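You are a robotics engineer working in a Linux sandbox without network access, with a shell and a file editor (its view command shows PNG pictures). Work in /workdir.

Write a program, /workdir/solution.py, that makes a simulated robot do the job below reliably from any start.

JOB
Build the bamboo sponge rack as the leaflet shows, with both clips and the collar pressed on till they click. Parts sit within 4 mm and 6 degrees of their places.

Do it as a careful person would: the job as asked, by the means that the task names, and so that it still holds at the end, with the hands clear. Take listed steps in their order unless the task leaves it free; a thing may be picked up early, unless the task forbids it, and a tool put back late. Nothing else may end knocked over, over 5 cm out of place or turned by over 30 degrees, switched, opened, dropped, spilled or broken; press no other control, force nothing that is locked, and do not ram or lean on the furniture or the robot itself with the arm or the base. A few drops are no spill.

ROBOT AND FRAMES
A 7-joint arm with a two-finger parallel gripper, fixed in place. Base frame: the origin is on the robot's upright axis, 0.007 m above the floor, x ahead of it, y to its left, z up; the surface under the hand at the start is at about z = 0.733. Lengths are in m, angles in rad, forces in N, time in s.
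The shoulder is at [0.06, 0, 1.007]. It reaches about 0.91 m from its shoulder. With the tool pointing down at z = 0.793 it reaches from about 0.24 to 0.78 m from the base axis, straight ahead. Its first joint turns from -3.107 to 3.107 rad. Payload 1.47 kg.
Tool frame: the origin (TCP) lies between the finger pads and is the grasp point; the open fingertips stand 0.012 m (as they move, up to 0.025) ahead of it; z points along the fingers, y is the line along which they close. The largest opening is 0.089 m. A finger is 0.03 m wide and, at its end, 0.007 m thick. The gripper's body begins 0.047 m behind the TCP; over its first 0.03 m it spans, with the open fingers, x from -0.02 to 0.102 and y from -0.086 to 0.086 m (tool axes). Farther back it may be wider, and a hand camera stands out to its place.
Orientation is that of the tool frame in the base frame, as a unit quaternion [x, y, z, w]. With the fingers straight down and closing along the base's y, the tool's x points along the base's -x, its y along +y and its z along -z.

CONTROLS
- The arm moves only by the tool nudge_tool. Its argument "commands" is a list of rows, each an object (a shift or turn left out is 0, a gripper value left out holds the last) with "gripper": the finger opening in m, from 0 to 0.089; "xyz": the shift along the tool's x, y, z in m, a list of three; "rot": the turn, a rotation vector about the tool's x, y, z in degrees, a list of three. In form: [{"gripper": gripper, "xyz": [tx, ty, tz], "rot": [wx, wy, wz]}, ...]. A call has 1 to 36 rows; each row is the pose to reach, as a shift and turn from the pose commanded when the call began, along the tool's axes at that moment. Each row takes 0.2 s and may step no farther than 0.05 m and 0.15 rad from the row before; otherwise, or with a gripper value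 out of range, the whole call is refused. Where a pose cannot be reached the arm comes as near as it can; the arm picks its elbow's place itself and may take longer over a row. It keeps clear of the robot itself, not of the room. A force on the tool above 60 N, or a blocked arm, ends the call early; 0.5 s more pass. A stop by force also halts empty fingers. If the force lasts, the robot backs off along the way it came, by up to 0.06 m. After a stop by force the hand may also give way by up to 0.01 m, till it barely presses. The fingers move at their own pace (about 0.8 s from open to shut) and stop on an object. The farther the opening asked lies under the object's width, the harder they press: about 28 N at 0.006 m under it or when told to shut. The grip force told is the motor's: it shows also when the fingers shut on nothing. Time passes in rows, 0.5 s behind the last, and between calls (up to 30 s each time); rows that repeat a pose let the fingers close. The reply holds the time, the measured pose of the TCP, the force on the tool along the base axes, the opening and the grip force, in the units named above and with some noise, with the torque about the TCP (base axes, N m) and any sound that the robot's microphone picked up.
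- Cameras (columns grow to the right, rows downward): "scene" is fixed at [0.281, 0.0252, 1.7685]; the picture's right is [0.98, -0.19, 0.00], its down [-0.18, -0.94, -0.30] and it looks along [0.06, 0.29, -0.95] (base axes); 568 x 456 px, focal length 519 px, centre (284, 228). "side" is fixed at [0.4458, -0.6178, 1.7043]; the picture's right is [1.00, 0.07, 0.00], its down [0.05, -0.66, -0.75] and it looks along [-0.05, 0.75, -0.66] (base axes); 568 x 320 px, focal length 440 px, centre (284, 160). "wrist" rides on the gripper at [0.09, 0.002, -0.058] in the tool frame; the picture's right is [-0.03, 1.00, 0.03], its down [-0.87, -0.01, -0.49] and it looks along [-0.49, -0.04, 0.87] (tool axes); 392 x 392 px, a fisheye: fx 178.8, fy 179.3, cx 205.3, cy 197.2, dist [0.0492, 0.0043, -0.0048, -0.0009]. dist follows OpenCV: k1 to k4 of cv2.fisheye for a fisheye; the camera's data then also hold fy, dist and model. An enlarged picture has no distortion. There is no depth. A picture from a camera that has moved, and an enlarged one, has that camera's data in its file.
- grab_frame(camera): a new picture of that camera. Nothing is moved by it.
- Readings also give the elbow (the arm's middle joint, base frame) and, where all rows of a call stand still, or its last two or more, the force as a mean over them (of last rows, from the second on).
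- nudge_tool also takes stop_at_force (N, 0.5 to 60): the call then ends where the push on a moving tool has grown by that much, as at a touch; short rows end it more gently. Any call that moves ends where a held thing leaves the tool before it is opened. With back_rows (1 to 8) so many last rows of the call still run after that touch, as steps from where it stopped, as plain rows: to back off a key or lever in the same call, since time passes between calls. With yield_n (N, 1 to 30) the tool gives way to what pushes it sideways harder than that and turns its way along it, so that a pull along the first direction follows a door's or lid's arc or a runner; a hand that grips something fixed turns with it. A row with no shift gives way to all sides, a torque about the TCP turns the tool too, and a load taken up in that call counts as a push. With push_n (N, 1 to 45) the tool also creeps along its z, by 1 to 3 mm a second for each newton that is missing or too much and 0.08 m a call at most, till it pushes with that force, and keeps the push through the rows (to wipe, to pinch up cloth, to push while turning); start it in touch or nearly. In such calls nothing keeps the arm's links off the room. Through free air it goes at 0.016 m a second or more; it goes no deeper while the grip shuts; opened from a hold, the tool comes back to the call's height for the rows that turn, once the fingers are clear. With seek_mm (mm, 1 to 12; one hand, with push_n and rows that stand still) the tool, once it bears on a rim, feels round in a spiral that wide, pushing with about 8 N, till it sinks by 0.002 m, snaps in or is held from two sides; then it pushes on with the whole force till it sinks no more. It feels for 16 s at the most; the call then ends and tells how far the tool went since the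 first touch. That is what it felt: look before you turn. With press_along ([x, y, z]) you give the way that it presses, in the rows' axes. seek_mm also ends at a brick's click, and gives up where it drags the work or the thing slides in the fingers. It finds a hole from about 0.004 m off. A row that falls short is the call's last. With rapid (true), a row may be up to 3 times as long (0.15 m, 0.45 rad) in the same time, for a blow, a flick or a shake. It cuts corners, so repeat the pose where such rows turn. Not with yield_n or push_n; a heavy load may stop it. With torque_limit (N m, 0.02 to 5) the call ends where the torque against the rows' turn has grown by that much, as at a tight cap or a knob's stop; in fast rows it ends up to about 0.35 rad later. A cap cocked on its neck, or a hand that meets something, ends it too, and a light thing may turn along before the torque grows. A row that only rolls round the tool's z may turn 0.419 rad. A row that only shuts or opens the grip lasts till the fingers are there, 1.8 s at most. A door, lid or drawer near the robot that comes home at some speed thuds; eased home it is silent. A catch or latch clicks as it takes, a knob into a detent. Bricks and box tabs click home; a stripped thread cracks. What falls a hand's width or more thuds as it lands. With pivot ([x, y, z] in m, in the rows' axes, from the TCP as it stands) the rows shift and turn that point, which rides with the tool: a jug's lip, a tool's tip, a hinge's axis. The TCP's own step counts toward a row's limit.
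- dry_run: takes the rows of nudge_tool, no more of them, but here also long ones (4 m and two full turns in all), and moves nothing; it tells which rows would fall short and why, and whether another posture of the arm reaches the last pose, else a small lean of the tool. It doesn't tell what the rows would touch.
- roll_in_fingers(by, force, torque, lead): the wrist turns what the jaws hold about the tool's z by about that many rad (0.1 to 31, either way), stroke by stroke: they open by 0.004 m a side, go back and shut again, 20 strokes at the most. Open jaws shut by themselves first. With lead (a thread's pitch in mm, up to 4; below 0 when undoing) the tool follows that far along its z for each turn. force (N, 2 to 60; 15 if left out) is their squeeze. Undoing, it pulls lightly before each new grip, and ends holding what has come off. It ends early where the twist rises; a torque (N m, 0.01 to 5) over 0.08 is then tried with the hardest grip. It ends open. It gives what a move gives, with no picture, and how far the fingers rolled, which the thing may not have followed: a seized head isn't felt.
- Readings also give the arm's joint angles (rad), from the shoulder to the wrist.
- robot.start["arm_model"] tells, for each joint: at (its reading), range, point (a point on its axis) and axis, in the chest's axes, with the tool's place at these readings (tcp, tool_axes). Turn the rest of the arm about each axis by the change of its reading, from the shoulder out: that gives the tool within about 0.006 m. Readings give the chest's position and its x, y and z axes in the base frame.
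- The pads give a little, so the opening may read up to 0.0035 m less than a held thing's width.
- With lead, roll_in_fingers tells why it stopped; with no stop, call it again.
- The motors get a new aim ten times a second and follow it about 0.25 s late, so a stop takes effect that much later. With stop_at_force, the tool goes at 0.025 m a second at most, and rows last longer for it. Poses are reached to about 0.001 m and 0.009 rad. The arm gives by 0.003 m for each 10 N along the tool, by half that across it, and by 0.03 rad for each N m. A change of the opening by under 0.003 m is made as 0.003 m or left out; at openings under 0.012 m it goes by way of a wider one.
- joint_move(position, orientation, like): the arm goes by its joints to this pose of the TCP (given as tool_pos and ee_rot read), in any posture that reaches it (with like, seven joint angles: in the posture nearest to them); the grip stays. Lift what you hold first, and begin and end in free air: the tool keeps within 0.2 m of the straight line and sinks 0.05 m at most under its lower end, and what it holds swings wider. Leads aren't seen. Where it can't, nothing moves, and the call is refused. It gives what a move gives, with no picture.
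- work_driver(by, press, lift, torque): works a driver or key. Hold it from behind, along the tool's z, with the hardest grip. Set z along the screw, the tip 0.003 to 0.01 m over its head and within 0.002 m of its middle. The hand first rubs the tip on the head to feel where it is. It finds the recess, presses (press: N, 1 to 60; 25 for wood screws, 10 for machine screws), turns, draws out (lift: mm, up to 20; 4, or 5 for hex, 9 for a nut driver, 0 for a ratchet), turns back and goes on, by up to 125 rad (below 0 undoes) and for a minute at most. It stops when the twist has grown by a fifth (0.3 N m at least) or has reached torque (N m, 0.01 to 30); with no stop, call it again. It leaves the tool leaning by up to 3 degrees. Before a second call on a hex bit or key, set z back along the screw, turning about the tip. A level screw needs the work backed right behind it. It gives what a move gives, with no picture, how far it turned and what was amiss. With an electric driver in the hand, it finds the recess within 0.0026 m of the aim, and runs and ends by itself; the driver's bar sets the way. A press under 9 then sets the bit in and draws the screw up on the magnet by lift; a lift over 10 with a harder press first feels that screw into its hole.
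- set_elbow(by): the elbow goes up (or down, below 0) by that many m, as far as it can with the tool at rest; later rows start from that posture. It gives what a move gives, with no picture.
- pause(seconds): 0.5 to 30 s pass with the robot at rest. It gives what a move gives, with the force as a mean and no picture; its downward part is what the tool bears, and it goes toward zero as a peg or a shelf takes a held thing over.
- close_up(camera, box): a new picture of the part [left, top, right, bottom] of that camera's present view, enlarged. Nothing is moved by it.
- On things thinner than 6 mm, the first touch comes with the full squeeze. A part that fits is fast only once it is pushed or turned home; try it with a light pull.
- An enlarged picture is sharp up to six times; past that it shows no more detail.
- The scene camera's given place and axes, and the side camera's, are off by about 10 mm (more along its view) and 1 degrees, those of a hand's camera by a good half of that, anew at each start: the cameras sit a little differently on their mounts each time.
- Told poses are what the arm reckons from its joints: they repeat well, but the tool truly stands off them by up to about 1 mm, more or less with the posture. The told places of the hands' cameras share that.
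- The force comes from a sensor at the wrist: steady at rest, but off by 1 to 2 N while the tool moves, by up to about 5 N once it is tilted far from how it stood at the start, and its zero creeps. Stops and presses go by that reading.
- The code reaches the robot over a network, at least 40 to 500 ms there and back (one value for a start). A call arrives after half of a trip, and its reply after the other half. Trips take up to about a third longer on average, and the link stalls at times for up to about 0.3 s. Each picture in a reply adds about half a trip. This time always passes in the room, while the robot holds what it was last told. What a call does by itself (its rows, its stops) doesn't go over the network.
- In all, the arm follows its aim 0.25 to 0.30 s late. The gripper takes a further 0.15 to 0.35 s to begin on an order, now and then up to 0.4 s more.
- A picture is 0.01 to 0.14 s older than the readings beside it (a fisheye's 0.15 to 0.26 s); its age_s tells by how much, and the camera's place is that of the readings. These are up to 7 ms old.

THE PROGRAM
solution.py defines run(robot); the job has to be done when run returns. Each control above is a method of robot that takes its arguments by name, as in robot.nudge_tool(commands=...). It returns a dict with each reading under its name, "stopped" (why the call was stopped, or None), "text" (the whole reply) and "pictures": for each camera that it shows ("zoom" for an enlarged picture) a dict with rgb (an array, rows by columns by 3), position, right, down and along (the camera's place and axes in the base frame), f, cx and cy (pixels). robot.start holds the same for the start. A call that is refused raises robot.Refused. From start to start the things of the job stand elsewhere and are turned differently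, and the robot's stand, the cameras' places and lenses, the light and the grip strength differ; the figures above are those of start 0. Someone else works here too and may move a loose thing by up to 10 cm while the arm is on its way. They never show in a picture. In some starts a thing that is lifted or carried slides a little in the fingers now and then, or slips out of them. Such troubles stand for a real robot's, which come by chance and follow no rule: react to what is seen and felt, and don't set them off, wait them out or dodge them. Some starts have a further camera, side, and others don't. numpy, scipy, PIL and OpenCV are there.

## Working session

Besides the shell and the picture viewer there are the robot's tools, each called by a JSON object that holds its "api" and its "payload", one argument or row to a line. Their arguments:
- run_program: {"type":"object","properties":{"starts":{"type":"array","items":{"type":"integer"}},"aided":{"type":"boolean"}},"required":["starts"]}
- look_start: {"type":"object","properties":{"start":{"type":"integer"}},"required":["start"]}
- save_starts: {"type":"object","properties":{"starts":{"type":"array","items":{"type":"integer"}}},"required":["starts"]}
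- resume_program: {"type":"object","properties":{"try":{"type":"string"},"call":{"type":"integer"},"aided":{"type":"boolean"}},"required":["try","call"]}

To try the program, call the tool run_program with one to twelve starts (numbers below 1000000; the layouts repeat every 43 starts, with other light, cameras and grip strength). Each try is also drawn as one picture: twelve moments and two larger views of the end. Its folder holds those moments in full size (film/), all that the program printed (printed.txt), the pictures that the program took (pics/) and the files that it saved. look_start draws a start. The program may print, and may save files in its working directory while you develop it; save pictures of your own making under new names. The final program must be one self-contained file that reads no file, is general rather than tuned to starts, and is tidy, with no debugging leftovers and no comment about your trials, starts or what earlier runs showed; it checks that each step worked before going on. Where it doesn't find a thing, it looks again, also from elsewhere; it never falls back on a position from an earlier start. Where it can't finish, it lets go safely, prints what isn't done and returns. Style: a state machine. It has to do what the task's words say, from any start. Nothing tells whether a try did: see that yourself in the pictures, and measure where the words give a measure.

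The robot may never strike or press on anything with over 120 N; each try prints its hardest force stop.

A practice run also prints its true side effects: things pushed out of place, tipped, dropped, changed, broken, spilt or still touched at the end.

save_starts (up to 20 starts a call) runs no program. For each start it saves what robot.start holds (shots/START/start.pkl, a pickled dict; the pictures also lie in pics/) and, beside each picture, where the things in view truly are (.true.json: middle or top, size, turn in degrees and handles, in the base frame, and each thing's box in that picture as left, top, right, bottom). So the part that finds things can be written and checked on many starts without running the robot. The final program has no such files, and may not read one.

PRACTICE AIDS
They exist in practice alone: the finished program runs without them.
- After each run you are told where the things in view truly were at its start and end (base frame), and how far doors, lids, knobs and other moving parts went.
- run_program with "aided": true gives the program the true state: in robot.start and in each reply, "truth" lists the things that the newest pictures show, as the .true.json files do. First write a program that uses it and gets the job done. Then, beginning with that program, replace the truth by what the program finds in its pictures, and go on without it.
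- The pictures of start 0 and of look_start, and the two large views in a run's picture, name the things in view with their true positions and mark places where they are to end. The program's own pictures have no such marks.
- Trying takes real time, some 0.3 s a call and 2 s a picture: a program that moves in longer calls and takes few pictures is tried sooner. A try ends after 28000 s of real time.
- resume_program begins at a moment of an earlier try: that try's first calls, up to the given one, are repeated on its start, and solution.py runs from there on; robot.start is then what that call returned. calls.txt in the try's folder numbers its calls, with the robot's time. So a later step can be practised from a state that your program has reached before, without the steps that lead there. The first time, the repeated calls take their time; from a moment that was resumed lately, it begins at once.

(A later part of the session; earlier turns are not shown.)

```bash
cd /workdir && grep -h -o "MOVED.*" runs/*/log.txt -H | cut -c1-80; grep -c "no longer there" runs/0[12]*/printed.txt runs/034*/printed.txt | grep -v ":0"; sed -n 37,46p src/b_parts.py; grep -n "\.board\b" src/*.py | cut -c1-150
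```

```text
runs/034_start59/log.txt:MOVED [-89.5  -3.2   0. ][ 0.   0.  -1.1]
runs/012_start0/printed.txt:1
runs/017_start1/printed.txt:1
runs/018_start1/printed.txt:1
runs/019_start18/printed.txt:1
runs/023_start17/printed.txt:1
runs/025_start8/printed.txt:1
runs/027_start8/printed.txt:1
runs/029_start8/printed.txt:1

def board_shape():
    shape = Shape(6.0)
    shape.block((-390, -140.5, -BOARD), (390, 159.5, 0))
    stands = [(-195 - 42 * k, 9.5, 8, 7) for k in range(4)]
    stands += [(-363, 9.5, 9.5, 10), (195, 60, 8.5, 15), (245, 60, 8.5, 15)]
    for (x, y, apart, height), side, end in itertools.product(stands, (-1, 1), (-50, 50)):
        shape.block((x + side * apart - 2.8, y + end - 8, 0), (x + side * apart + 2.8, y + end + 8, height))
    return shape

src/g_world.py:22:        self.base, self.board = base_shape().done(scale), board_shape().done(scale)
src/g_world.py:34:        base, board = self.base.solid.at(rack), self.board.solid.at(rack)
src/g_world.py:110:        sights = [Sight(view, shape, in_camera, self.screen()) for shape in (self.base, self.board)]
src/g_world.py:123:                      for shape in (self.base, self.board)]
src/g_world.py:130:        leads = Chart(view, self.board, self.rack, (0.13, 0.13), 3 * MM).match("wood", yawed(0 * X, BOARD_TURNS), 6)
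src/g_world.py:244:        things = [(self.base, self.rack), (self.board, self.rack), *[(p.kind.shape, p.pose) for p in self.known()]]
src/k_job.py:145:        views = self.arm.look("scene", carry(world.rack, world.board.corners), 0.02)
```

```bash
cd /workdir && wc -l src/* && cat build.sh ed.py
```

```text
   251 src/a_head.py
   262 src/b_parts.py
   166 src/c_fit.py
    67 src/d_kin.py
   230 src/e_arm.py
   198 src/f_find.py
   378 src/g_world.py
   103 src/h_move.py
   267 src/i_grasp.py
    57 src/j_gauge.py
   452 src/k_job.py
  2431 total
#!/bin/bash
cd /workdir; cat src/*.py > solution.py
if [ "$1" = dev ]; then cat $2 >> solution.py; fi
python3 -m py_compile solution.py
def sub(path,a,b,count=1):
    path='/workdir/src/'+path if not path.startswith('/') else path
    s=open(path).read(); assert a in s,(path,a); assert count!=1 or s.count(a)==1,('many',a); open(path,'w').write(s.replace(a,b))
```

```bash
cd /workdir && cat src/h_move.py
```

```text
# ----------------------------------------------------------------------------------------- routes

HEADROOM = 0.18     # above the board; the rack does not stand as high
SAFE_GAP = 0.022


class Mover:
    """Takes the arm, and what it carries, from place to place clear of all that is known."""

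    def __init__(self, arm, world):
        self.arm, self.world = arm, world
        self.held, self.hold = None, None       # the part in the fingers, and its pose in the tool frame

    def load(self):
        """The hand and what it carries, in the tool frame."""
        carried = self.held.kind.shape.solid.at(self.hold) if self.held else NOTHING
        return Solid.union([hand_solid(self.arm.opening, self.arm.mount), carried])

    def _gaps(self, start, end, load, obstacles):
        """The gaps to the obstacles along a swing, and the tool's level distances from the swing's two ends."""
        tools, _, points = self.arm.kinematics.forward(np.linspace(start, end, 12 + int(12 * np.abs(end - start).max())))
        gaps = [Solid.union([load.at(tool), limb_solid(links)]).gap(obstacles) for tool, links in zip(tools, points)]
        return np.array(gaps), np.linalg.norm(tools[:, :2, 3] - tools[[0, -1], None, :2, 3], axis=2)

    def _raised(self, tool, joints, load, level, obstacles):
        """Stops over a pose from which the load clears a level: straight over it, else leaning in or drawn in."""
        rise = max(0.0, level - load.at(tool).corners()[:, 2].min())
        inward = unit((self.arm.kinematics.shoulder - tool[:3, 3]) * (1, 1, 0))
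        stops = np.array([turned(shifted(tool, rise * Z + way * inward), lean * np.cross(Z, inward))
                          for way in (0, 0.03, -0.03, 0.07, 0.12, 0.18) for lean in (0, 0.15, 0.3)])
        for stop, posture, room in zip(stops, *self.arm.kinematics.follow(stops, joints)):
            if room > 0.01:
                gaps, ways = self._gaps(joints, posture, load, obstacles)
                if (gaps > np.minimum(min(gaps[0] - 2 * MM, 3 * MM) + 0.15 * ways[0], SAFE_GAP)).all():
                    yield stop, posture

    def _route(self, goal, joints, arriving):
        """Two stops on the way to the goal: over everything with an empty hand, as low as is clear with a part."""
        arm, world, leaving = self.arm, self.world, self.load()
        obstacles = world.solid(but=[self.held])
        low = (0.035, 0.055, 0.08, 0.12, 0.16) if self.held and len(world.known()) == len(world.parts) else ()
        for height in (*low, HEADROOM, HEADROOM + 0.05, HEADROOM + 0.11):
            stops = [itertools.islice(self._raised(*end, world.level + height, obstacles), 1 if height in low else 3)
                     for end in ((arm.aim, arm.joints, leaving), (goal, joints, arriving))]
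            for first, second in itertools.product(*stops):
                gaps, ways = self._gaps(first[1], second[1], Solid.union([leaving, arriving]), obstacles)
                if (gaps > np.minimum(0.01 + 0.15 * ways.min(0), SAFE_GAP)).all():
                    return first, second
        raise Trouble("there is no clear way for the arm")

    def travel(self, goal, joints=None, opening=None):
        """Goes to the goal; an empty hand can take a new opening on the way."""
        arm = self.arm
        if joints is None:
            (joints,), (room,) = arm.kinematics.solve(goal[None])
            if room < 0.01:
                raise Trouble("that is out of the arm's reach")
        first, second = self._route(goal, joints, self.load() if opening is None else hand_solid(opening, arm.mount))
        arm.swing(*first)
        if opening is not None:
            arm.grip(opening)
        arm.swing(*second)
        straight_down = np.allclose(second[0][:2], goal[:2]) and distance(second[0], goal) > 0.03
        if straight_down and not arm.glide(goal, 0.01, touch=8):
            raise Trouble("the hand met something on its way down")
        arm.swing(goal, joints)

    def view(self, point, span, yaws, leans=(25, 15, 35, 5, 45)):
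        """Aims the wrist camera at a point from `span` away, at the first yaw and lean (degrees) in reach."""
        arm, world = self.arm, self.world
        goals = []
        for yaw, lean in itertools.product(yaws, leans):
            tool = pose(turn=world.rack[:3, :3] @ pointing_down(*np.radians([yaw, lean])))
            sight = (tool @ arm.mount)[:3, 2]
            tool = shifted(tool, point - carry(tool @ arm.mount, span * Z))
            short = world.level + HEADROOM - self.load().at(tool).corners()[:, 2].min()
            goals.append(shifted(tool, max(0.0, short) * sight / sight[2]))
        for goal, joints, room in zip(goals, *arm.kinematics.solve(np.array(goals), swivels=(0.0,))):
            if room > 2 * JOINT_ROOM and arm.body(joints).gap(world.clutter()) > SAFE_GAP:
                with contextlib.suppress(Trouble):
                    self.travel(goal, joints)
                    return True
        return False

    def stand_aside(self):
        """Takes the arm out of the scene camera's sight of the board."""
        arm, middle = self.arm, self.world.rack[:3, 3]
        shoulder = arm.kinematics.shoulder
        ahead = np.arctan2(*(middle - shoulder)[1::-1])
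        area = carry(pose(middle, ahead * Z), list(itertools.product(np.linspace(-0.22, 0.22, 8),
                                                                     np.linspace(-0.52, 0.52, 18), [0])))
        goals = np.array([pose(carry(pose(shoulder, bearing * Z), (out, 0, 0.02)), pointing_down(bearing + side))
                          for bearing in ahead + np.radians([-75, -60, -45, 45, 60, 75])
                          for out in (0.3, 0.4) for side in (-QUARTER, QUARTER)])
        postures, room = arm.kinematics.solve(goals, swivels=(0.0,))
        hidden = np.array([arm.body(joints).hides(area, np.array(arm.frames["scene"]["position"])).mean()
                           for joints in postures])
        costs = 10 * hidden + 0.1 * np.abs(postures - arm.joints).max(1) + 0.3 * postures[:, 0] ** 2
        for best in np.argsort(costs + 100 * (room < 2 * JOINT_ROOM))[:8]:
            with contextlib.suppress(Trouble):
                return self.travel(goals[best], postures[best])
```

```bash
cd /workdir && cat src/k_job.py
```

```text
# ---------------------------------------------------------------------------------------- the job

class State(enum.Enum):
    """Each state is run by the method of Job that has its name, which returns the next state."""
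    ORIENT = "find the base and calibrate the cameras on it"
    SURVEY = "find the loose parts"
    CHOOSE = "plan the next move"
    APPROACH = "go over the part and look at it"
    DRAG = "slide it out of a tight spot"
    GRASP = "take the part and lift it"
    CARRY = "bring it over its goal"
    INSERT = "line it up with its seat and let it in"
    SET_DOWN = "stand it on a free spot"
    RELEASE = "let go and draw back"
    CHECK = "see that the part sits in its seat"
    TRUE_UP = "see that the rail lies in the middle"
    NUDGE = "pinch the rail back to the middle"
    REFASTEN = "press the clips again after one came off"
    PRESS = "press the part till it clicks"
    INSPECT = "look over the finished rack"
    RECOVER = "get clear after a step that failed"
    GIVE_UP = "let go safely"
    FINISH = "take the hand away and report"
    DONE = "return"


MOST_MOVES, MOST_TROUBLES, MOST_PRESSES, MOST_NUDGES, MOST_INSPECTIONS = 70, 25, 4, 4, 4

# The offsets in millimetres at which a part is tried in its seat, one after the other.
FEELERS = [(0, 0), (0, 0), (1.2, 1.2), (-1.2, -1.2), (1.2, -1.2), (-1.2, 1.2), (2.2, 0), (-2.2, 0)]

# A survey's rounds: the wrist camera's stations (x, y in the rack's millimetres) and its yaws there.
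ROUNDS = [([(-310, 10), (0, 10), (290, 10)], (90, 60, 120, 0, 180, 30, 150)),
          ([(300, 0), (0, 0), (-300, 0)], (170, 140, 200, 10, 60)),
          ([(-420, 100), (-330, -140), (0, -120), (0, 120), (330, -140), (400, 100)], (10, 40, -20, 90, 170))]
RAIL_ENDS = [(np.mean(SLOTS) + side * RAIL_END, 0) for side in (-1, 1)]


class Job:
    """The state machine."""

    def __init__(self, robot):
        self.arm = Arm(robot)
        camera = camera_pose(self.arm.frames["scene"])
        self.middle = camera[:3, 3] + camera[:3, 2] * (ROUGH_BOARD - camera[2, 3]) / camera[2, 2]
        self.adopt(World(pose(self.middle), USUAL_SCALE))
        self.plan = self.origin = None          # the move at hand, and where its part was taken from
        self.early, self.seat_views = [], []    # parts to move before the rack hems them in; views of the seat
        self.oriented = self.stale = False      # stale: something may have moved since the last survey
        self.sequel = self.side = None          # the state that follows the truing; the end whose cap juts out
        self.moves = self.troubles = self.tries = self.nudges = self.inspections = 0

    def adopt(self, world):
        self.world, self.mover, self.planner = world, Mover(self.arm, world), Planner(self.arm, world)

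    def run(self):
        state = State.ORIENT
        while state is not State.DONE:
            state = self.step(state)

    def step(self, state):
        try:
            return getattr(self, state.name.lower())()
        except (Trouble, self.arm.robot.Refused) as trouble:
            print(f"Could not {state.value}: {trouble}.")
            self.troubles += 1
            ending = {State.GIVE_UP: State.FINISH, State.FINISH: State.DONE}
            return ending.get(state, State.RECOVER if self.troubles < MOST_TROUBLES else State.GIVE_UP)

    # Steps that the states share

    def overview(self, camera, low, high, tiles):
        """Wide views of a part of the table, with their cameras corrected on the base and the board."""
        views = self.arm.look(camera, [self.world.spot(*corner) for corner in itertools.product(*zip(low, high))],
                              0.03, tiles)
        for view in views:
            self.world.register(view)
        return views

    def look_around(self, area, stations, yaws):
        """The scene camera's view of an area, and the wrist camera's from some stations."""
        self.mover.stand_aside()
        self.follow_board()
        views = self.overview("scene", area.low, area.high, tiles=2 if area is RACK_AREA else 3)
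        for station in np.array(stations):
            if self.mover.view(self.world.spot(*station), 0.36, yaws):
                views += self.overview("wrist", station - 200, station + 200, tiles=2)
        return views

    def hand_view(self, *poses):
        """A wrist view of the part at hand in some poses, and of what is around."""
        kind = self.plan.part.kind
        points = np.concatenate([carry(frame, kind.shape.corners) for frame in poses])
        views = self.arm.look("wrist", points, 0.03, tiles=2 if kind.shape.radius > 0.07 else 1)
        if not views:
            raise Trouble(f"the {kind.name} is out of the wrist camera's sight")
        return views

    def holding(self):
        return self.mover.held is not None and abs(self.arm.opening - self.plan.width + MM) < 4 * MM

    def see_hold(self, views):
        """Measures how the part sits in the fingers; they leave it free only to slide and swing between them."""
        part, tool = self.plan.part, views[0].tool
        if not self.holding():
            raise Trouble(f"the {part.kind.name} has left the fingers")
        finds = []
        for slide, swing in ((1.2 * MM, 0.02), (5 * MM, 0.1), (10 * MM, 0.3)):
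            finds.append(self.world.refit(part, tool @ self.mover.hold, views,
                                          [slide, 0.5 * MM, slide, 0.006, swing, 0.006], shifts=tool[:3, :3],
                                          turns=tool[:3, :3], pivot=tool[:3, 3], tries=int(20 * slide / MM)))
            if finds[-1].sure > 0.52:
                break
        best = max(finds[0]._replace(sure=1.1 * finds[0].sure), *finds, key=SURENESS)
        if best.sure < 0.25:
            raise Trouble(f"the {part.kind.name} is not to be made out in the fingers")
        part.pose = part.kind.nearest(best.pose, tool @ self.mover.hold)
        self.mover.hold = inverse(tool) @ part.pose

    def see_seat(self, views):
        """The pose that the part is to have in its seat, as these and the last few views show the rack."""
        part, seat = self.plan.part, self.plan.seat
        self.seat_views = self.seat_views[:1] + self.seat_views[1:][-1:] + [view.behind(part.solid) for view in views]
        found = self.world.locate(seat, self.seat_views, part)
        if found.sure < 0.25:
            raise Trouble(f"the seat of the {part.kind.name} is not to be made out")
        return part.kind.nearest(found.pose, part.pose)

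    def line_up(self):
        """The tool's pose that would put the held part in its seat, from one picture of the two."""
        views = self.hand_view(self.arm.aim @ self.mover.hold, self.plan.goal)
        self.see_hold(views)
        return self.see_seat(views) @ inverse(self.mover.hold)

    def sits(self, views):
        """Tells whether the views show the part in its seat, or ready to be pressed into it."""
        part = self.plan.part
        find, offset = self.world.compare(part, self.see_seat(views), views)
        part.pose = part.kind.nearest(find.pose, part.pose)
        return find.sure > 0.3 and offset < part.kind.play

    def follow_board(self):
        """Tells whether the board has been moved; what stands or is to stand on it has then gone along."""
        world = self.world
        views = self.arm.look("scene", carry(world.rack, world.board.corners), 0.02)
        motion = world.board_motion(views[0]) if views else None
        if motion is None:
            return False
        if self.mover.held:
            self.plan = self.plan._replace(goal=world.taken_along(self.plan.goal, motion))
            self.origin = None if self.origin is None else world.taken_along(self.origin, motion)
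        world.move_board(motion)
        self.stale = True
        return True

    def watch_tall_parts(self):
        """Notes if a part that stands in a carried one's way has been moved."""
        world = self.world
        tall = [part for part in world.loose(but=[self.plan.part]) if part.solid.corners()[:, 2].max() > world.level + 0.03]
        if tall:
            points = np.concatenate([part.solid.corners() for part in tall])
            views = self.arm.look("scene", points) + self.arm.look("wrist", points)
            for part in tall if views else ():
                world.recheck(part, views)
                self.stale |= part.pose is None

    def clicked(self):
        """Tells whether the part at hand has been heard to go home."""
        return self.plan.part.kind.clicks and self.arm.clicks > len(self.world.fastened())

    def hover_over(self, plan):
        """Goes over a part in its seat, with the fingers set for pressing it."""
        part = plan.part
        self.mover.travel(self.planner.hover(plan.goal @ inverse(plan.hold), part),
                          opening=part.kind.press_opening * self.world.scale)
        if self.follow_board():
            raise Trouble("the board has been moved")

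    def push_home(self, plan):
        """Presses on a part in its seat with the fingertips."""
        arm, part = self.arm, plan.part
        self.hover_over(plan)
        hover = arm.aim
        top = part.pose[:3, 3] + (part.kind.shape.corners[:, 2].max() + fingertip(arm.opening)) * Z
        tool = pose(top, turned(hover, turn_onto(hover[:3, 2], -Z))[:3, :3])
        arm.move(shifted(tool, 0.02 * Z))
        arm.press(shifted(tool, -3 * MM * Z), tool[2, 3] - part.kind.entry, PRESS_FORCE)
        arm.glide(shifted(tool, 0.02 * Z), 0.01)
        arm.move(hover)

    def after_truing(self, state):
        """The state to go to in order to come to the given one with the rail in the middle."""
        self.sequel, self.nudges = state, 0
        return State.TRUE_UP if self.world.rail.part and any(map(self.world.occupant, self.world.clips)) else state

    # States

    def orient(self):
        arm = self.arm
        self.mover.stand_aside()
        view, found = sight_base(arm, self.middle)
        rise = (self.middle[2] - found[2, 3]) * along_sight(view, found)[:, 2]
        self.adopt(World(levelled(shifted(found, rise)), USUAL_SCALE))
        rack, scale, error, misfit = calibrate(gauge_base(arm, self.mover), gauge_fingers(arm))
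        if misfit > 3:
            raise Trouble("the views of the base do not agree")
        self.adopt(World(rack, scale))
        self.mover.stand_aside()
        arm.errors = {"wrist": error, "scene": scene_error(self.world, view, found)}
        behind = [self.world.spot(x, y, z) for x in (-340, 340) for y, z in ((150, 0), (460, 270))]
        self.world.find_leaflet(arm.look("scene", behind, 0, tiles=2))
        self.oriented = True
        return State.SURVEY

    def survey(self):
        world = self.world
        for effort, (stations, yaws) in enumerate(ROUNDS):
            area = WIDE_AREA if effort == 2 else WORK_AREA
            views = self.look_around(area, stations, yaws)
            if not effort:
                world.refresh(views)
            world.search(views, area)
            if len(world.known()) == len(world.parts):
                break
        self.early, self.stale = self.planner.hemmed_in(), False
        return State.CHOOSE

    def choose(self):
        seats = self.world.open_seats()
        self.plan, self.seat_views, self.tries = None, [], 0
        self.moves += 1
        if self.moves > MOST_MOVES:
            return State.GIVE_UP
        if not seats:
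            return State.INSPECT if self.inspections < MOST_INSPECTIONS else self.after_truing(State.FINISH)
        if self.stale:
            return State.SURVEY
        while self.early and not self.plan:
            self.plan = self.planner.to_free([self.early.pop()])
        self.plan = self.plan or self.planner.next_move(seats[0])
        if not self.plan:
            self.troubles += MOST_TROUBLES // 4
            raise Trouble(f"no {seats[0].kind.name} is to be had")
        return State.APPROACH

    def approach(self):
        plan, part = self.plan, self.plan.part
        expected = part.pose
        self.mover.travel(self.planner.hover(expected @ plan.grasp, part), opening=plan.opening)
        if self.follow_board():
            return State.CHOOSE
        self.watch_tall_parts()
        views = self.hand_view(expected)
        self.world.recheck(part, views)
        if part.pose is None:
            raise Trouble(f"the {part.kind.name} is no longer there")
        if plan.seat and distance(part.pose, plan.goal) < 0.01 and (self.clicked() or self.sits(views)):
            return State.CHECK
        self.origin = part.pose = part.kind.nearest(part.pose, expected)
        if not within(part.pose, expected, 4 * MM, 6):
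            return State.CHOOSE
        return State.GRASP if plan.width else State.DRAG

    def drag(self):
        arm, plan, part = self.arm, self.plan, self.plan.part
        tool = part.pose @ plan.grasp
        arm.move(shifted(tool, 0.025 * way_out(tool)))
        arm.glide(shifted(tool, -5 * MM * way_out(tool)), CREEP, touch=4)
        arm.glide(shifted(arm.aim, -4 * MM * Z), CREEP)
        arm.glide(shifted(arm.aim, (plan.goal - part.pose)[:3, 3] * (1, 1, 0)), 2 * CREEP, touch=15)
        arm.glide(shifted(arm.aim, HOVER * Z), 0.01)
        part.pose, self.stale = plan.goal, True
        return State.CHOOSE

    def grasp(self):
        arm, plan, part = self.arm, self.plan, self.plan.part
        tool = part.pose @ plan.grasp
        arm.move(shifted(self.planner.hover(tool, part), -0.01 * way_out(tool)))
        if not arm.glide(tool, 2 * CREEP, touch=6):
            arm.move(shifted(arm.aim, MM * Z))
            if distance(arm.aim, tool) > 4 * MM:
                raise Trouble(f"the fingers met something at the {part.kind.name}")
        arm.grip(plan.width - 0.01)
        self.mover.held, self.mover.hold = part, inverse(arm.aim) @ tool @ plan.hold
        if not self.holding():
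            raise Trouble(f"the fingers missed the {part.kind.name}")
        if not arm.glide(shifted(arm.aim, 0.03 * Z), 3 * CREEP, touch=15):
            raise Trouble(f"the {part.kind.name} did not come up")
        return State.CARRY

    def carry(self):
        goal = shifted(self.plan.goal, (self.plan.part.kind.entry + 0.025) * Z)
        self.mover.travel(goal @ inverse(self.mover.hold))
        if self.follow_board():
            return State.CARRY
        return State.INSERT if self.plan.seat else State.SET_DOWN

    def insert(self):
        arm, part = self.arm, self.plan.part
        over = (part.kind.entry + 4 * MM) * Z
        goal = self.line_up()
        for _ in range(3):
            arm.glide(shifted(goal, over), 3 * CREEP, touch=6)
            goal = self.line_up()
            if within(arm.tool, shifted(goal, over), 1.5 * MM, 1):
                break
        goal = shifted(goal, self.world.rack[:3, :2] @ FEELERS[self.tries] * MM)
        arm.move(shifted(goal, over - 2 * MM * Z), CREEP)
        arm.press(shifted(goal, -2 * MM * Z), goal[2, 3] + MM, SETTLE_FORCE)
        views = self.hand_view(arm.aim @ self.mover.hold)
        self.see_hold(views)
        if self.clicked() or self.sits(views):
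            return State.RELEASE
        self.tries += 1
        arm.move(shifted(arm.aim, over), 3 * CREEP)
        if self.tries == len(FEELERS):
            raise Trouble(f"the {part.kind.name} does not go in")
        return State.INSERT

    def set_down(self):
        arm, part = self.arm, self.plan.part
        self.see_hold(self.hand_view(arm.aim @ self.mover.hold))
        goal = part.kind.nearest(self.plan.goal, part.pose) @ inverse(self.mover.hold)
        if arm.glide(shifted(goal, 0.006 * Z), 3 * CREEP, touch=5):
            arm.glide(shifted(goal, -0.02 * Z), CREEP / 2, touch=2.5)
        return State.RELEASE

    def release(self):
        arm, part = self.arm, self.plan.part
        part.pose = arm.tool @ self.mover.hold
        if distance(arm.aim, arm.tool) > 1.5 * MM:
            arm.move(arm.tool)
        arm.grip(self.plan.width + PLAYS[-1])
        self.mover.held = None
        arm.glide(self.planner.hover(arm.aim, part), 0.006)
        return State.CHECK if self.plan.seat else State.CHOOSE

    def check(self):
        """From above, a part that stands proud can look seated; in doubt it is also looked at from a slant."""
        part, goal = self.plan.part, self.plan.goal
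        proud = not part.kind.clicks and (part.pose - goal)[2, 3] > part.kind.play
        views = self.hand_view(part.pose)
        if not self.clicked() and (proud or not self.sits(views)):
            if self.mover.view(goal[:3, 3], 0.25, (-45, -135, 45, 135, 0, 180), leans=(-10, 0, 10)):
                views, self.seat_views = self.hand_view(part.pose, goal), []
            if not self.sits(views):
                raise Trouble(f"the {part.kind.name} is not in its seat")
        if self.world.hollowness(part, part.pose, views) < -0.5:
            raise Trouble(f"the {part.kind.name} is upside down")
        for seat in self.world.seats:
            if seat.part and seat.kind is part.kind and distance(seat.place, self.plan.seat.place) < 0.04:
                self.world.verify(seat, views)
                self.stale |= seat.part is None
        if part.kind.clicks and not self.clicked() and part.presses < MOST_PRESSES:
            return self.after_truing(State.PRESS) if self.plan.seat in self.world.clips else State.PRESS
        if part.kind.clicks and not self.clicked():
            print(f"Not sure: a {part.kind.name} is in its place, but was not heard to click.")
        self.world.fill(self.plan.seat, part)
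        return self.after_truing(State.CHOOSE)

    def true_up(self):
        """The rail is free to slide along itself; a cap can then lift a clip or tip a panel."""
        world, views = self.world, []
        for x, _ in RAIL_ENDS:
            if self.mover.view(world.spot(x, -22, 310), 0, ROUNDS[0][1], leans=(25, 35, 15, 45)):
                views += self.overview("wrist", (x - 130, -90), (x + 130, 150), tiles=2)
        if self.follow_board():
            return State.CHOOSE
        drift = world.rail_drift(views)
        if drift is None:
            self.side, needed = (-1) ** self.nudges, self.nudges < 2
        else:
            juts = {side: side * drift + max(0.0, -side * world.clip_drift(seat, views))
                    for side, seat in zip((-1, 1), world.clips)}
            self.side = max(juts, key=juts.get)
            needed = juts[self.side] > (1.2 + 0.6 * self.nudges) * MM and self.nudges < MOST_NUDGES
        if needed:
            return State.NUDGE
        return State.REFASTEN if self.arm.clicks < len(world.fastened()) else self.sequel

    def nudge(self):
        arm = self.arm
        self.nudges += 1
        tool, span = self.planner.calliper(self.side)
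        if span:
            hover = shifted(tool, HOVER * way_out(tool))
            self.mover.travel(hover, opening=span + CALLIPER_PLAY)
            if self.follow_board():
                return State.CHOOSE
            if arm.glide(tool, 2 * CREEP, touch=6) or distance(arm.aim, tool) < 2 * MM:
                arm.grip(span, gently=True)
                arm.grip(span + CALLIPER_PLAY)
            arm.glide(hover, 0.01)
        return State.TRUE_UP

    def refasten(self):
        """It is not to be heard which clip came off; one that is still fast bears the press without a sound."""
        seats = self.world.fastened()
        for seat in seats:
            if self.arm.clicks < len(seats) and (plan := self.planner.to_seat(seat.part, seat)):
                self.push_home(plan)
        self.arm.clicks = max(self.arm.clicks, len(seats))
        return State.TRUE_UP

    def press(self):
        if not self.clicked():
            self.plan.part.presses += 1
            self.push_home(self.plan)
        else:
            self.hover_over(self.plan)
        return State.CHECK

    def inspect(self):
        self.inspections += 1
        self.world.refresh(self.look_around(RACK_AREA, RAIL_ENDS, ROUNDS[0][1]))
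        return State.SURVEY if self.world.open_seats() else self.after_truing(State.FINISH)

    def recover(self):
        """A part that is still held goes back to where it was taken from, or else straight down."""
        plan, self.stale = self.plan, True
        if plan:
            plan.part.failures += 1
        if self.holding() and self.origin is not None:
            self.follow_board()
            self.plan, self.origin = plan._replace(goal=self.origin, seat=None), None
            self.arm.glide(shifted(self.arm.aim, 0.02 * Z), 3 * CREEP, touch=15)
            return State.CARRY
        self.let_go()
        return State.SURVEY if self.oriented else State.ORIENT

    def let_go(self):
        arm, part = self.arm, self.mover.held
        if part:
            self.mover.held = part.pose = None
            if arm.opening > max(self.plan.width - 0.007, 0.003):
                arm.glide(shifted(arm.aim, -0.3 * Z), 2 * CREEP, touch=4)
            arm.grip(max(self.plan.opening, arm.opening + PLAYS[-1]))
        arm.glide(shifted(arm.aim, 0.03 * way_out(arm.aim)), 3 * CREEP, touch=15)

    def give_up(self):
        self.let_go()
        return State.FINISH

    def finish(self):
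        for seat in self.world.open_seats():
            print(f"Not done: a {seat.kind.name} is not in its place.")
        self.mover.stand_aside()
        return State.DONE


def run(robot):
    Job(robot).run()
```

```bash
cd /workdir && cat src/e_arm.py
```

```text
# ---------------------------------------------------------------------------------------- the arm

WIDEST = 0.089
SETTLE_FORCE, PRESS_FORCE = 7.0, 48.0
CREEP = 1.5 * MM        # the length of a row where a touch is to be felt
ROUGH_BOARD = 0.75       # a first guess at the height of the work


class Trouble(Exception):
    """A step did not work out; the job goes on from a fresh look."""


def fingertip(opening):
    """How far the fingertips stand ahead of the TCP."""
    return float(np.sqrt(0.055 ** 2 - (0.0355 - (WIDEST - opening) / 2) ** 2) - 0.03)


def finger_shape(opening):
    """The fingers' outline as the wrist camera sees it, in the tool frame."""
    shape = Shape(1.0)
    tip, pad = fingertip(opening) / MM, opening / 2 / MM
    chains = [[(15.1, 2.2, -1.7), (15.1, 7.2, -1.7), (15.1, 7.2, -14)],
              [(13, 0, -1.7), (-14.7, 0, -1.7), (-14.7, 0, -31)]]
    for side, chain in itertools.product((-1, 1), chains):
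        corners = np.add(chain, (0, pad, tip)) * (1, side, 1)
        for a, b in zip(corners, corners[1:]):
            shape.line(a, b, X, X)
        shape.fill((-14, side * (pad + 1), tip - 30), (14, side * (pad + 7), tip - 3))
    return shape.done(1)


def hand_solid(opening, mount):
    """The hand in the tool frame, as it hides things; with a mount, as it needs room: with camera and hull."""
    tip, pad = fingertip(opening) / MM, opening / 2 / MM
    boxes = [[(-22, -45, -77), (22, 45, -47)], [(-39, -53, -150), (39, 53, -77)],
             [(-66, -22, -145), (-39, 22, -90)], [(-47, -47, -290), (47, 47, -150)]]
    knuckle = np.interp(pad, (0, 12, 22, 44), (58, 55, 53, 42))
    steps = [(0, 16, 7.2), (16, 38, 11.5), (38, 46, 20), (46, 56, 34), (56, 64, 44), (64, tip + 100, knuckle)]
    for side, (near, far, thick) in itertools.product((-1, 1), steps):
        boxes.append([(-16, side * pad, tip - far), (16, side * (pad + thick), tip - near)])
    if mount is None:
        return Solid.of_corners(np.array(boxes) * MM)
    lens = mount[:3, 3] / MM
    boxes += [[lens + (-13, -14, -38), lens + (27, 14, 12)], [(39, -8, -130), lens + (10, 8, -30)]]
    backs = [pose(np.multiply((0, side * (pad + 7.2), tip), MM), side * 0.42 * X) @ pose((0, -side * 3 * MM, -0.03))
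             for side in (-1, 1)]
    return Solid.union([Solid.of_corners(np.array(boxes) * MM), Solid(backs, [(0.016, 3 * MM, 0.03)] * 2)])


def limb_solid(points):
    """Upper arm, forearm and wrist, from the points on the joints' axes."""
    frames, halves = [], []
    for a, b, radius in ((0, 3, 0.075), (3, 5, 0.065), (5, 6, 0.05)):
        way = points[b] - points[a]
        frames.append(pose(points[a] + way / 2, turn_onto(Z, way)))
        halves.append((radius, radius, np.linalg.norm(way) / 2 + (0.05 if b < 6 else 0)))
    return Solid(frames, halves)


def pointing_down(yaw, lean=0.0):
    """The tool's axes with its x (the camera's side) at the yaw, leaning about its y."""
    return (pose(turn=yaw * Z) @ pose(turn=np.pi * X) @ pose(turn=lean * Y))[:3, :3]


class Arm:
    """Moves the robot and takes its pictures."""

    def __init__(self, robot):
        self.robot, self.reading = robot, robot.start
        self.kinematics = Kinematics(robot.start)
        self.aim = pose(robot.start["tool_pos"], self.kinematics.tool[:3, :3])
        self.frames = {name: robot.grab_frame(camera=name)["pictures"][name] for name in ("scene", "wrist")}
        self.mount = inverse(self.aim) @ camera_pose(self.frames["wrist"])
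        self.errors = {"scene": np.eye(4), "wrist": np.eye(4)}    # each camera's true pose in its told one
        self.steady, self.tare = True, np.zeros(3)
        self.clicks = 0     # how many push fits were heard to go on, less those heard to come off

    @property
    def joints(self):
        return np.array(self.reading["joint angles"])

    @property
    def opening(self):
        return float(np.clip(self.reading["grip_width"], 0, WIDEST))

    @property
    def force(self):
        return np.array(self.reading.get("mean force", self.reading["ft_force"])) - self.tare

    @property
    def tool(self):
        return pose(self.reading["tool_pos"], Rotation.from_quat(self.reading["ee_rot"]).as_matrix())

    def _listen(self, reply):
        for sound in re.findall("click|snap|pop", " ".join(re.findall("heard.*", reply["text"]))):
            self.clicks += -1 if sound == "pop" else 1
        return reply

    def _note(self, reply, steady):
        self.reading, self.steady = self._listen(reply), steady

    def _lose_aim(self):
        """After a move that fell short, takes the pose where the arm comes to rest as the commanded one."""
        self.rest()
        self.aim = self.tool

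    def glide(self, goal, pace=0.04, touch=None):
        """Moves straight to the goal, `pace` metres a row; tells whether it got there without a stop."""
        while True:
            step = inverse(self.aim) @ goal
            shift, turn = step[:3, 3], turn_of(step)
            count = 1 + int(max(np.linalg.norm(shift) / pace, np.linalg.norm(turn) / min(0.13, 8 * pace)))
            shares = np.minimum(np.arange(1, count + 3) / count, 1)[:36]
            rows = [{"xyz": (share * shift).tolist(), "rot": np.degrees(share * turn).tolist()} for share in shares]
            guard = {"stop_at_force": float(touch)} if touch else {}
            self._note(self.robot.nudge_tool(commands=rows, **guard), steady=True)
            self.aim = self.aim @ pose(shares[-1] * shift, shares[-1] * turn)
            astray = distance(self.aim, self.tool) > 0.015 + 1.5 * MM * np.linalg.norm(self.force)
            if astray or self.reading["stopped"] or "out of reach" in self.reading["text"]:
                self._lose_aim()
                return False
            if shares[-1] == 1:
                return True

    def move(self, goal, pace=0.04):
        if not self.glide(goal, pace):
            raise Trouble("the arm was held up")

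    def swing(self, goal, joints):
        """Moves by the joints to a pose, in a given posture."""
        if np.allclose(goal, self.aim, atol=1e-4) and np.abs(joints - self.joints).max() < 0.2:
            return
        try:
            reply = self.robot.joint_move(position=goal[:3, 3].tolist(), like=joints.tolist(),
                                          orientation=Rotation.from_matrix(goal[:3, :3]).as_quat().tolist())
        except self.robot.Refused as refusal:
            if np.abs(joints - self.joints).max() < 0.4:
                raise Trouble(f"the arm cannot go there: {refusal}") from refusal
            halfway = (joints + self.joints) / 2
            self.swing(self.kinematics.forward(halfway[None])[0][0], halfway)
            self.swing(goal, joints)
            return
        self._note(reply, steady=False)
        self.aim = goal
        if reply["stopped"] or distance(goal, self.tool) > 0.005:
            self._lose_aim()
            raise Trouble("the arm was held up")

    def press(self, goal, level, force):
        """Creeps toward the goal till a touch, then presses down in steps, giving way to the side.

        It ends at the force, at the level or one step past a click, and eases off.
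        """
        self.tare += self.force
        clicks, home = self.clicks, False
        self.glide(goal, CREEP, touch=6)
        start = self.aim
        while not home and self.force[2] < force and self.tool[2, 3] > level:
            home = self.clicks > clicks
            give = np.clip(0.6 * self.force[:2], -2, 2)
            if distance(self.aim, start) > 0.06 or not self.glide(shifted(self.aim, np.append(give, -3.5) * MM), CREEP):
                break
        if distance(self.aim, self.tool) > 2 * MM:
            self.glide(pose(self.tool[:3, 3] - MM * Z, start[:3, :3]), 3 * CREEP)

    def grip(self, opening, gently=False):
        steps = int(abs(opening - self.opening) / (3.3 * MM)) if gently else 0
        openings = np.clip([*np.linspace(self.opening, opening, steps + 1)[1:-1], *[opening] * 4], 0, WIDEST)
        self._note(self.robot.nudge_tool(commands=[{"gripper": float(width)} for width in openings]), steady=True)

    def rest(self):
        self._note(self.robot.pause(seconds=0.5), steady=True)

    def body(self, joints):
        """The whole arm in a posture."""
        tools, _, points = self.kinematics.forward(joints[None])
        return Solid.union([limb_solid(points[0]), hand_solid(self.opening, self.mount).at(tools[0])])

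    def _close_up(self, name, low, high):
        data = self.frames[name]
        corners = np.array(list(itertools.product(*zip(low, high))))
        if data.get("model") == "fisheye":
            corners = cv2.fisheye.distortPoints(corners[None], np.eye(3), np.array(data["dist"], float))[0]
        pixels = corners * (data["f"], data.get("fy", data["f"])) + (data["cx"], data["cy"])
        box = np.clip(np.sort(pixels, axis=0)[1:3] + [[-2], [2]], 0, data["rgb"].shape[1::-1])
        reply = self._listen(self.robot.close_up(camera=name, box=box.round().astype(int).ravel().tolist()))
        return reply["pictures"]["zoom"]

    def _mosaic(self, name, low, high, tiles):
        """One picture of a window, given in tangents, pieced together from close-ups."""
        need = (high - low) / self.frames[name]["rgb"].shape[1::-1]
        counts = np.ceil(tiles * need / need.max() - 0.2).clip(1).astype(int)
        focal = float((counts / need).min())
        cuts = [np.linspace(0, size, n + 1).astype(int) for size, n in zip((high - low) * focal, counts)]
        rgb = np.zeros((cuts[1][-1], cuts[0][-1], 3), np.uint8)
        for (left, right), (top, bottom) in itertools.product(*[zip(cut, cut[1:]) for cut in cuts]):
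            left, top = max(0, left - 6), max(0, top - 6)
            corner = low + np.divide((left, top), focal)
            tile = self._close_up(name, corner, low + np.divide((right, bottom), focal))
            ratio = tile["f"] / focal
            warp = np.c_[ratio * np.eye(2), corner * tile["f"] + (tile["cx"], tile["cy"]) + (ratio - 1) / 2]
            piece = cv2.warpAffine(tile["rgb"].astype(np.float32), warp, (int(right - left), int(bottom - top)),
                                   flags=cv2.INTER_CUBIC | cv2.WARP_INVERSE_MAP, borderMode=cv2.BORDER_REPLICATE)
            place = rgb[top:bottom, left:right]
            shared = place.any(2)
            place[:] = np.clip(piece * (place[shared].sum(0) + 1) / (piece[shared].sum(0) + 1), 0, 255).round()
        return {**tile, "rgb": rgb, "f": focal, "cx": -low[0] * focal, "cy": -low[1] * focal}

    def look(self, name, points, margin=0.01, tiles=1):
        """A list with a close view of the points; it is empty if the camera does not have them in view."""
        data = self.frames[name]
        told = self.aim @ self.mount if name == "wrist" else camera_pose(data)
        field = (np.array([(0, 0), data["rgb"].shape[1::-1]]) - (data["cx"], data["cy"])) / data["f"]
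        local = carry(inverse(told @ self.errors[name]), points)
        depth = np.maximum(local[:, 2:], 0.02)
        low = np.clip(((local[:, :2] - margin) / depth).min(0), *field.clip(-1.1, 1.1))
        high = np.clip(((local[:, :2] + margin) / depth).max(0), *field.clip(-1.1, 1.1))
        if (high - low).min() * data["f"] < 16:
            return []
        if not self.steady:
            self.rest()
        picture = self._mosaic(name, low, high, tiles) if tiles > 1 else self._close_up(name, low, high)
        told = camera_pose(picture)
        if name == "scene":
            return [View(picture, told @ self.errors[name], self.body(self.joints))]
        tool = told @ inverse(self.mount)
        hand = hand_solid(self.opening, None).at(tool)
        return [View(picture, told @ self.errors[name], Solid(hand.frames, hand.halves + 0.4 * MM), tool)]
```

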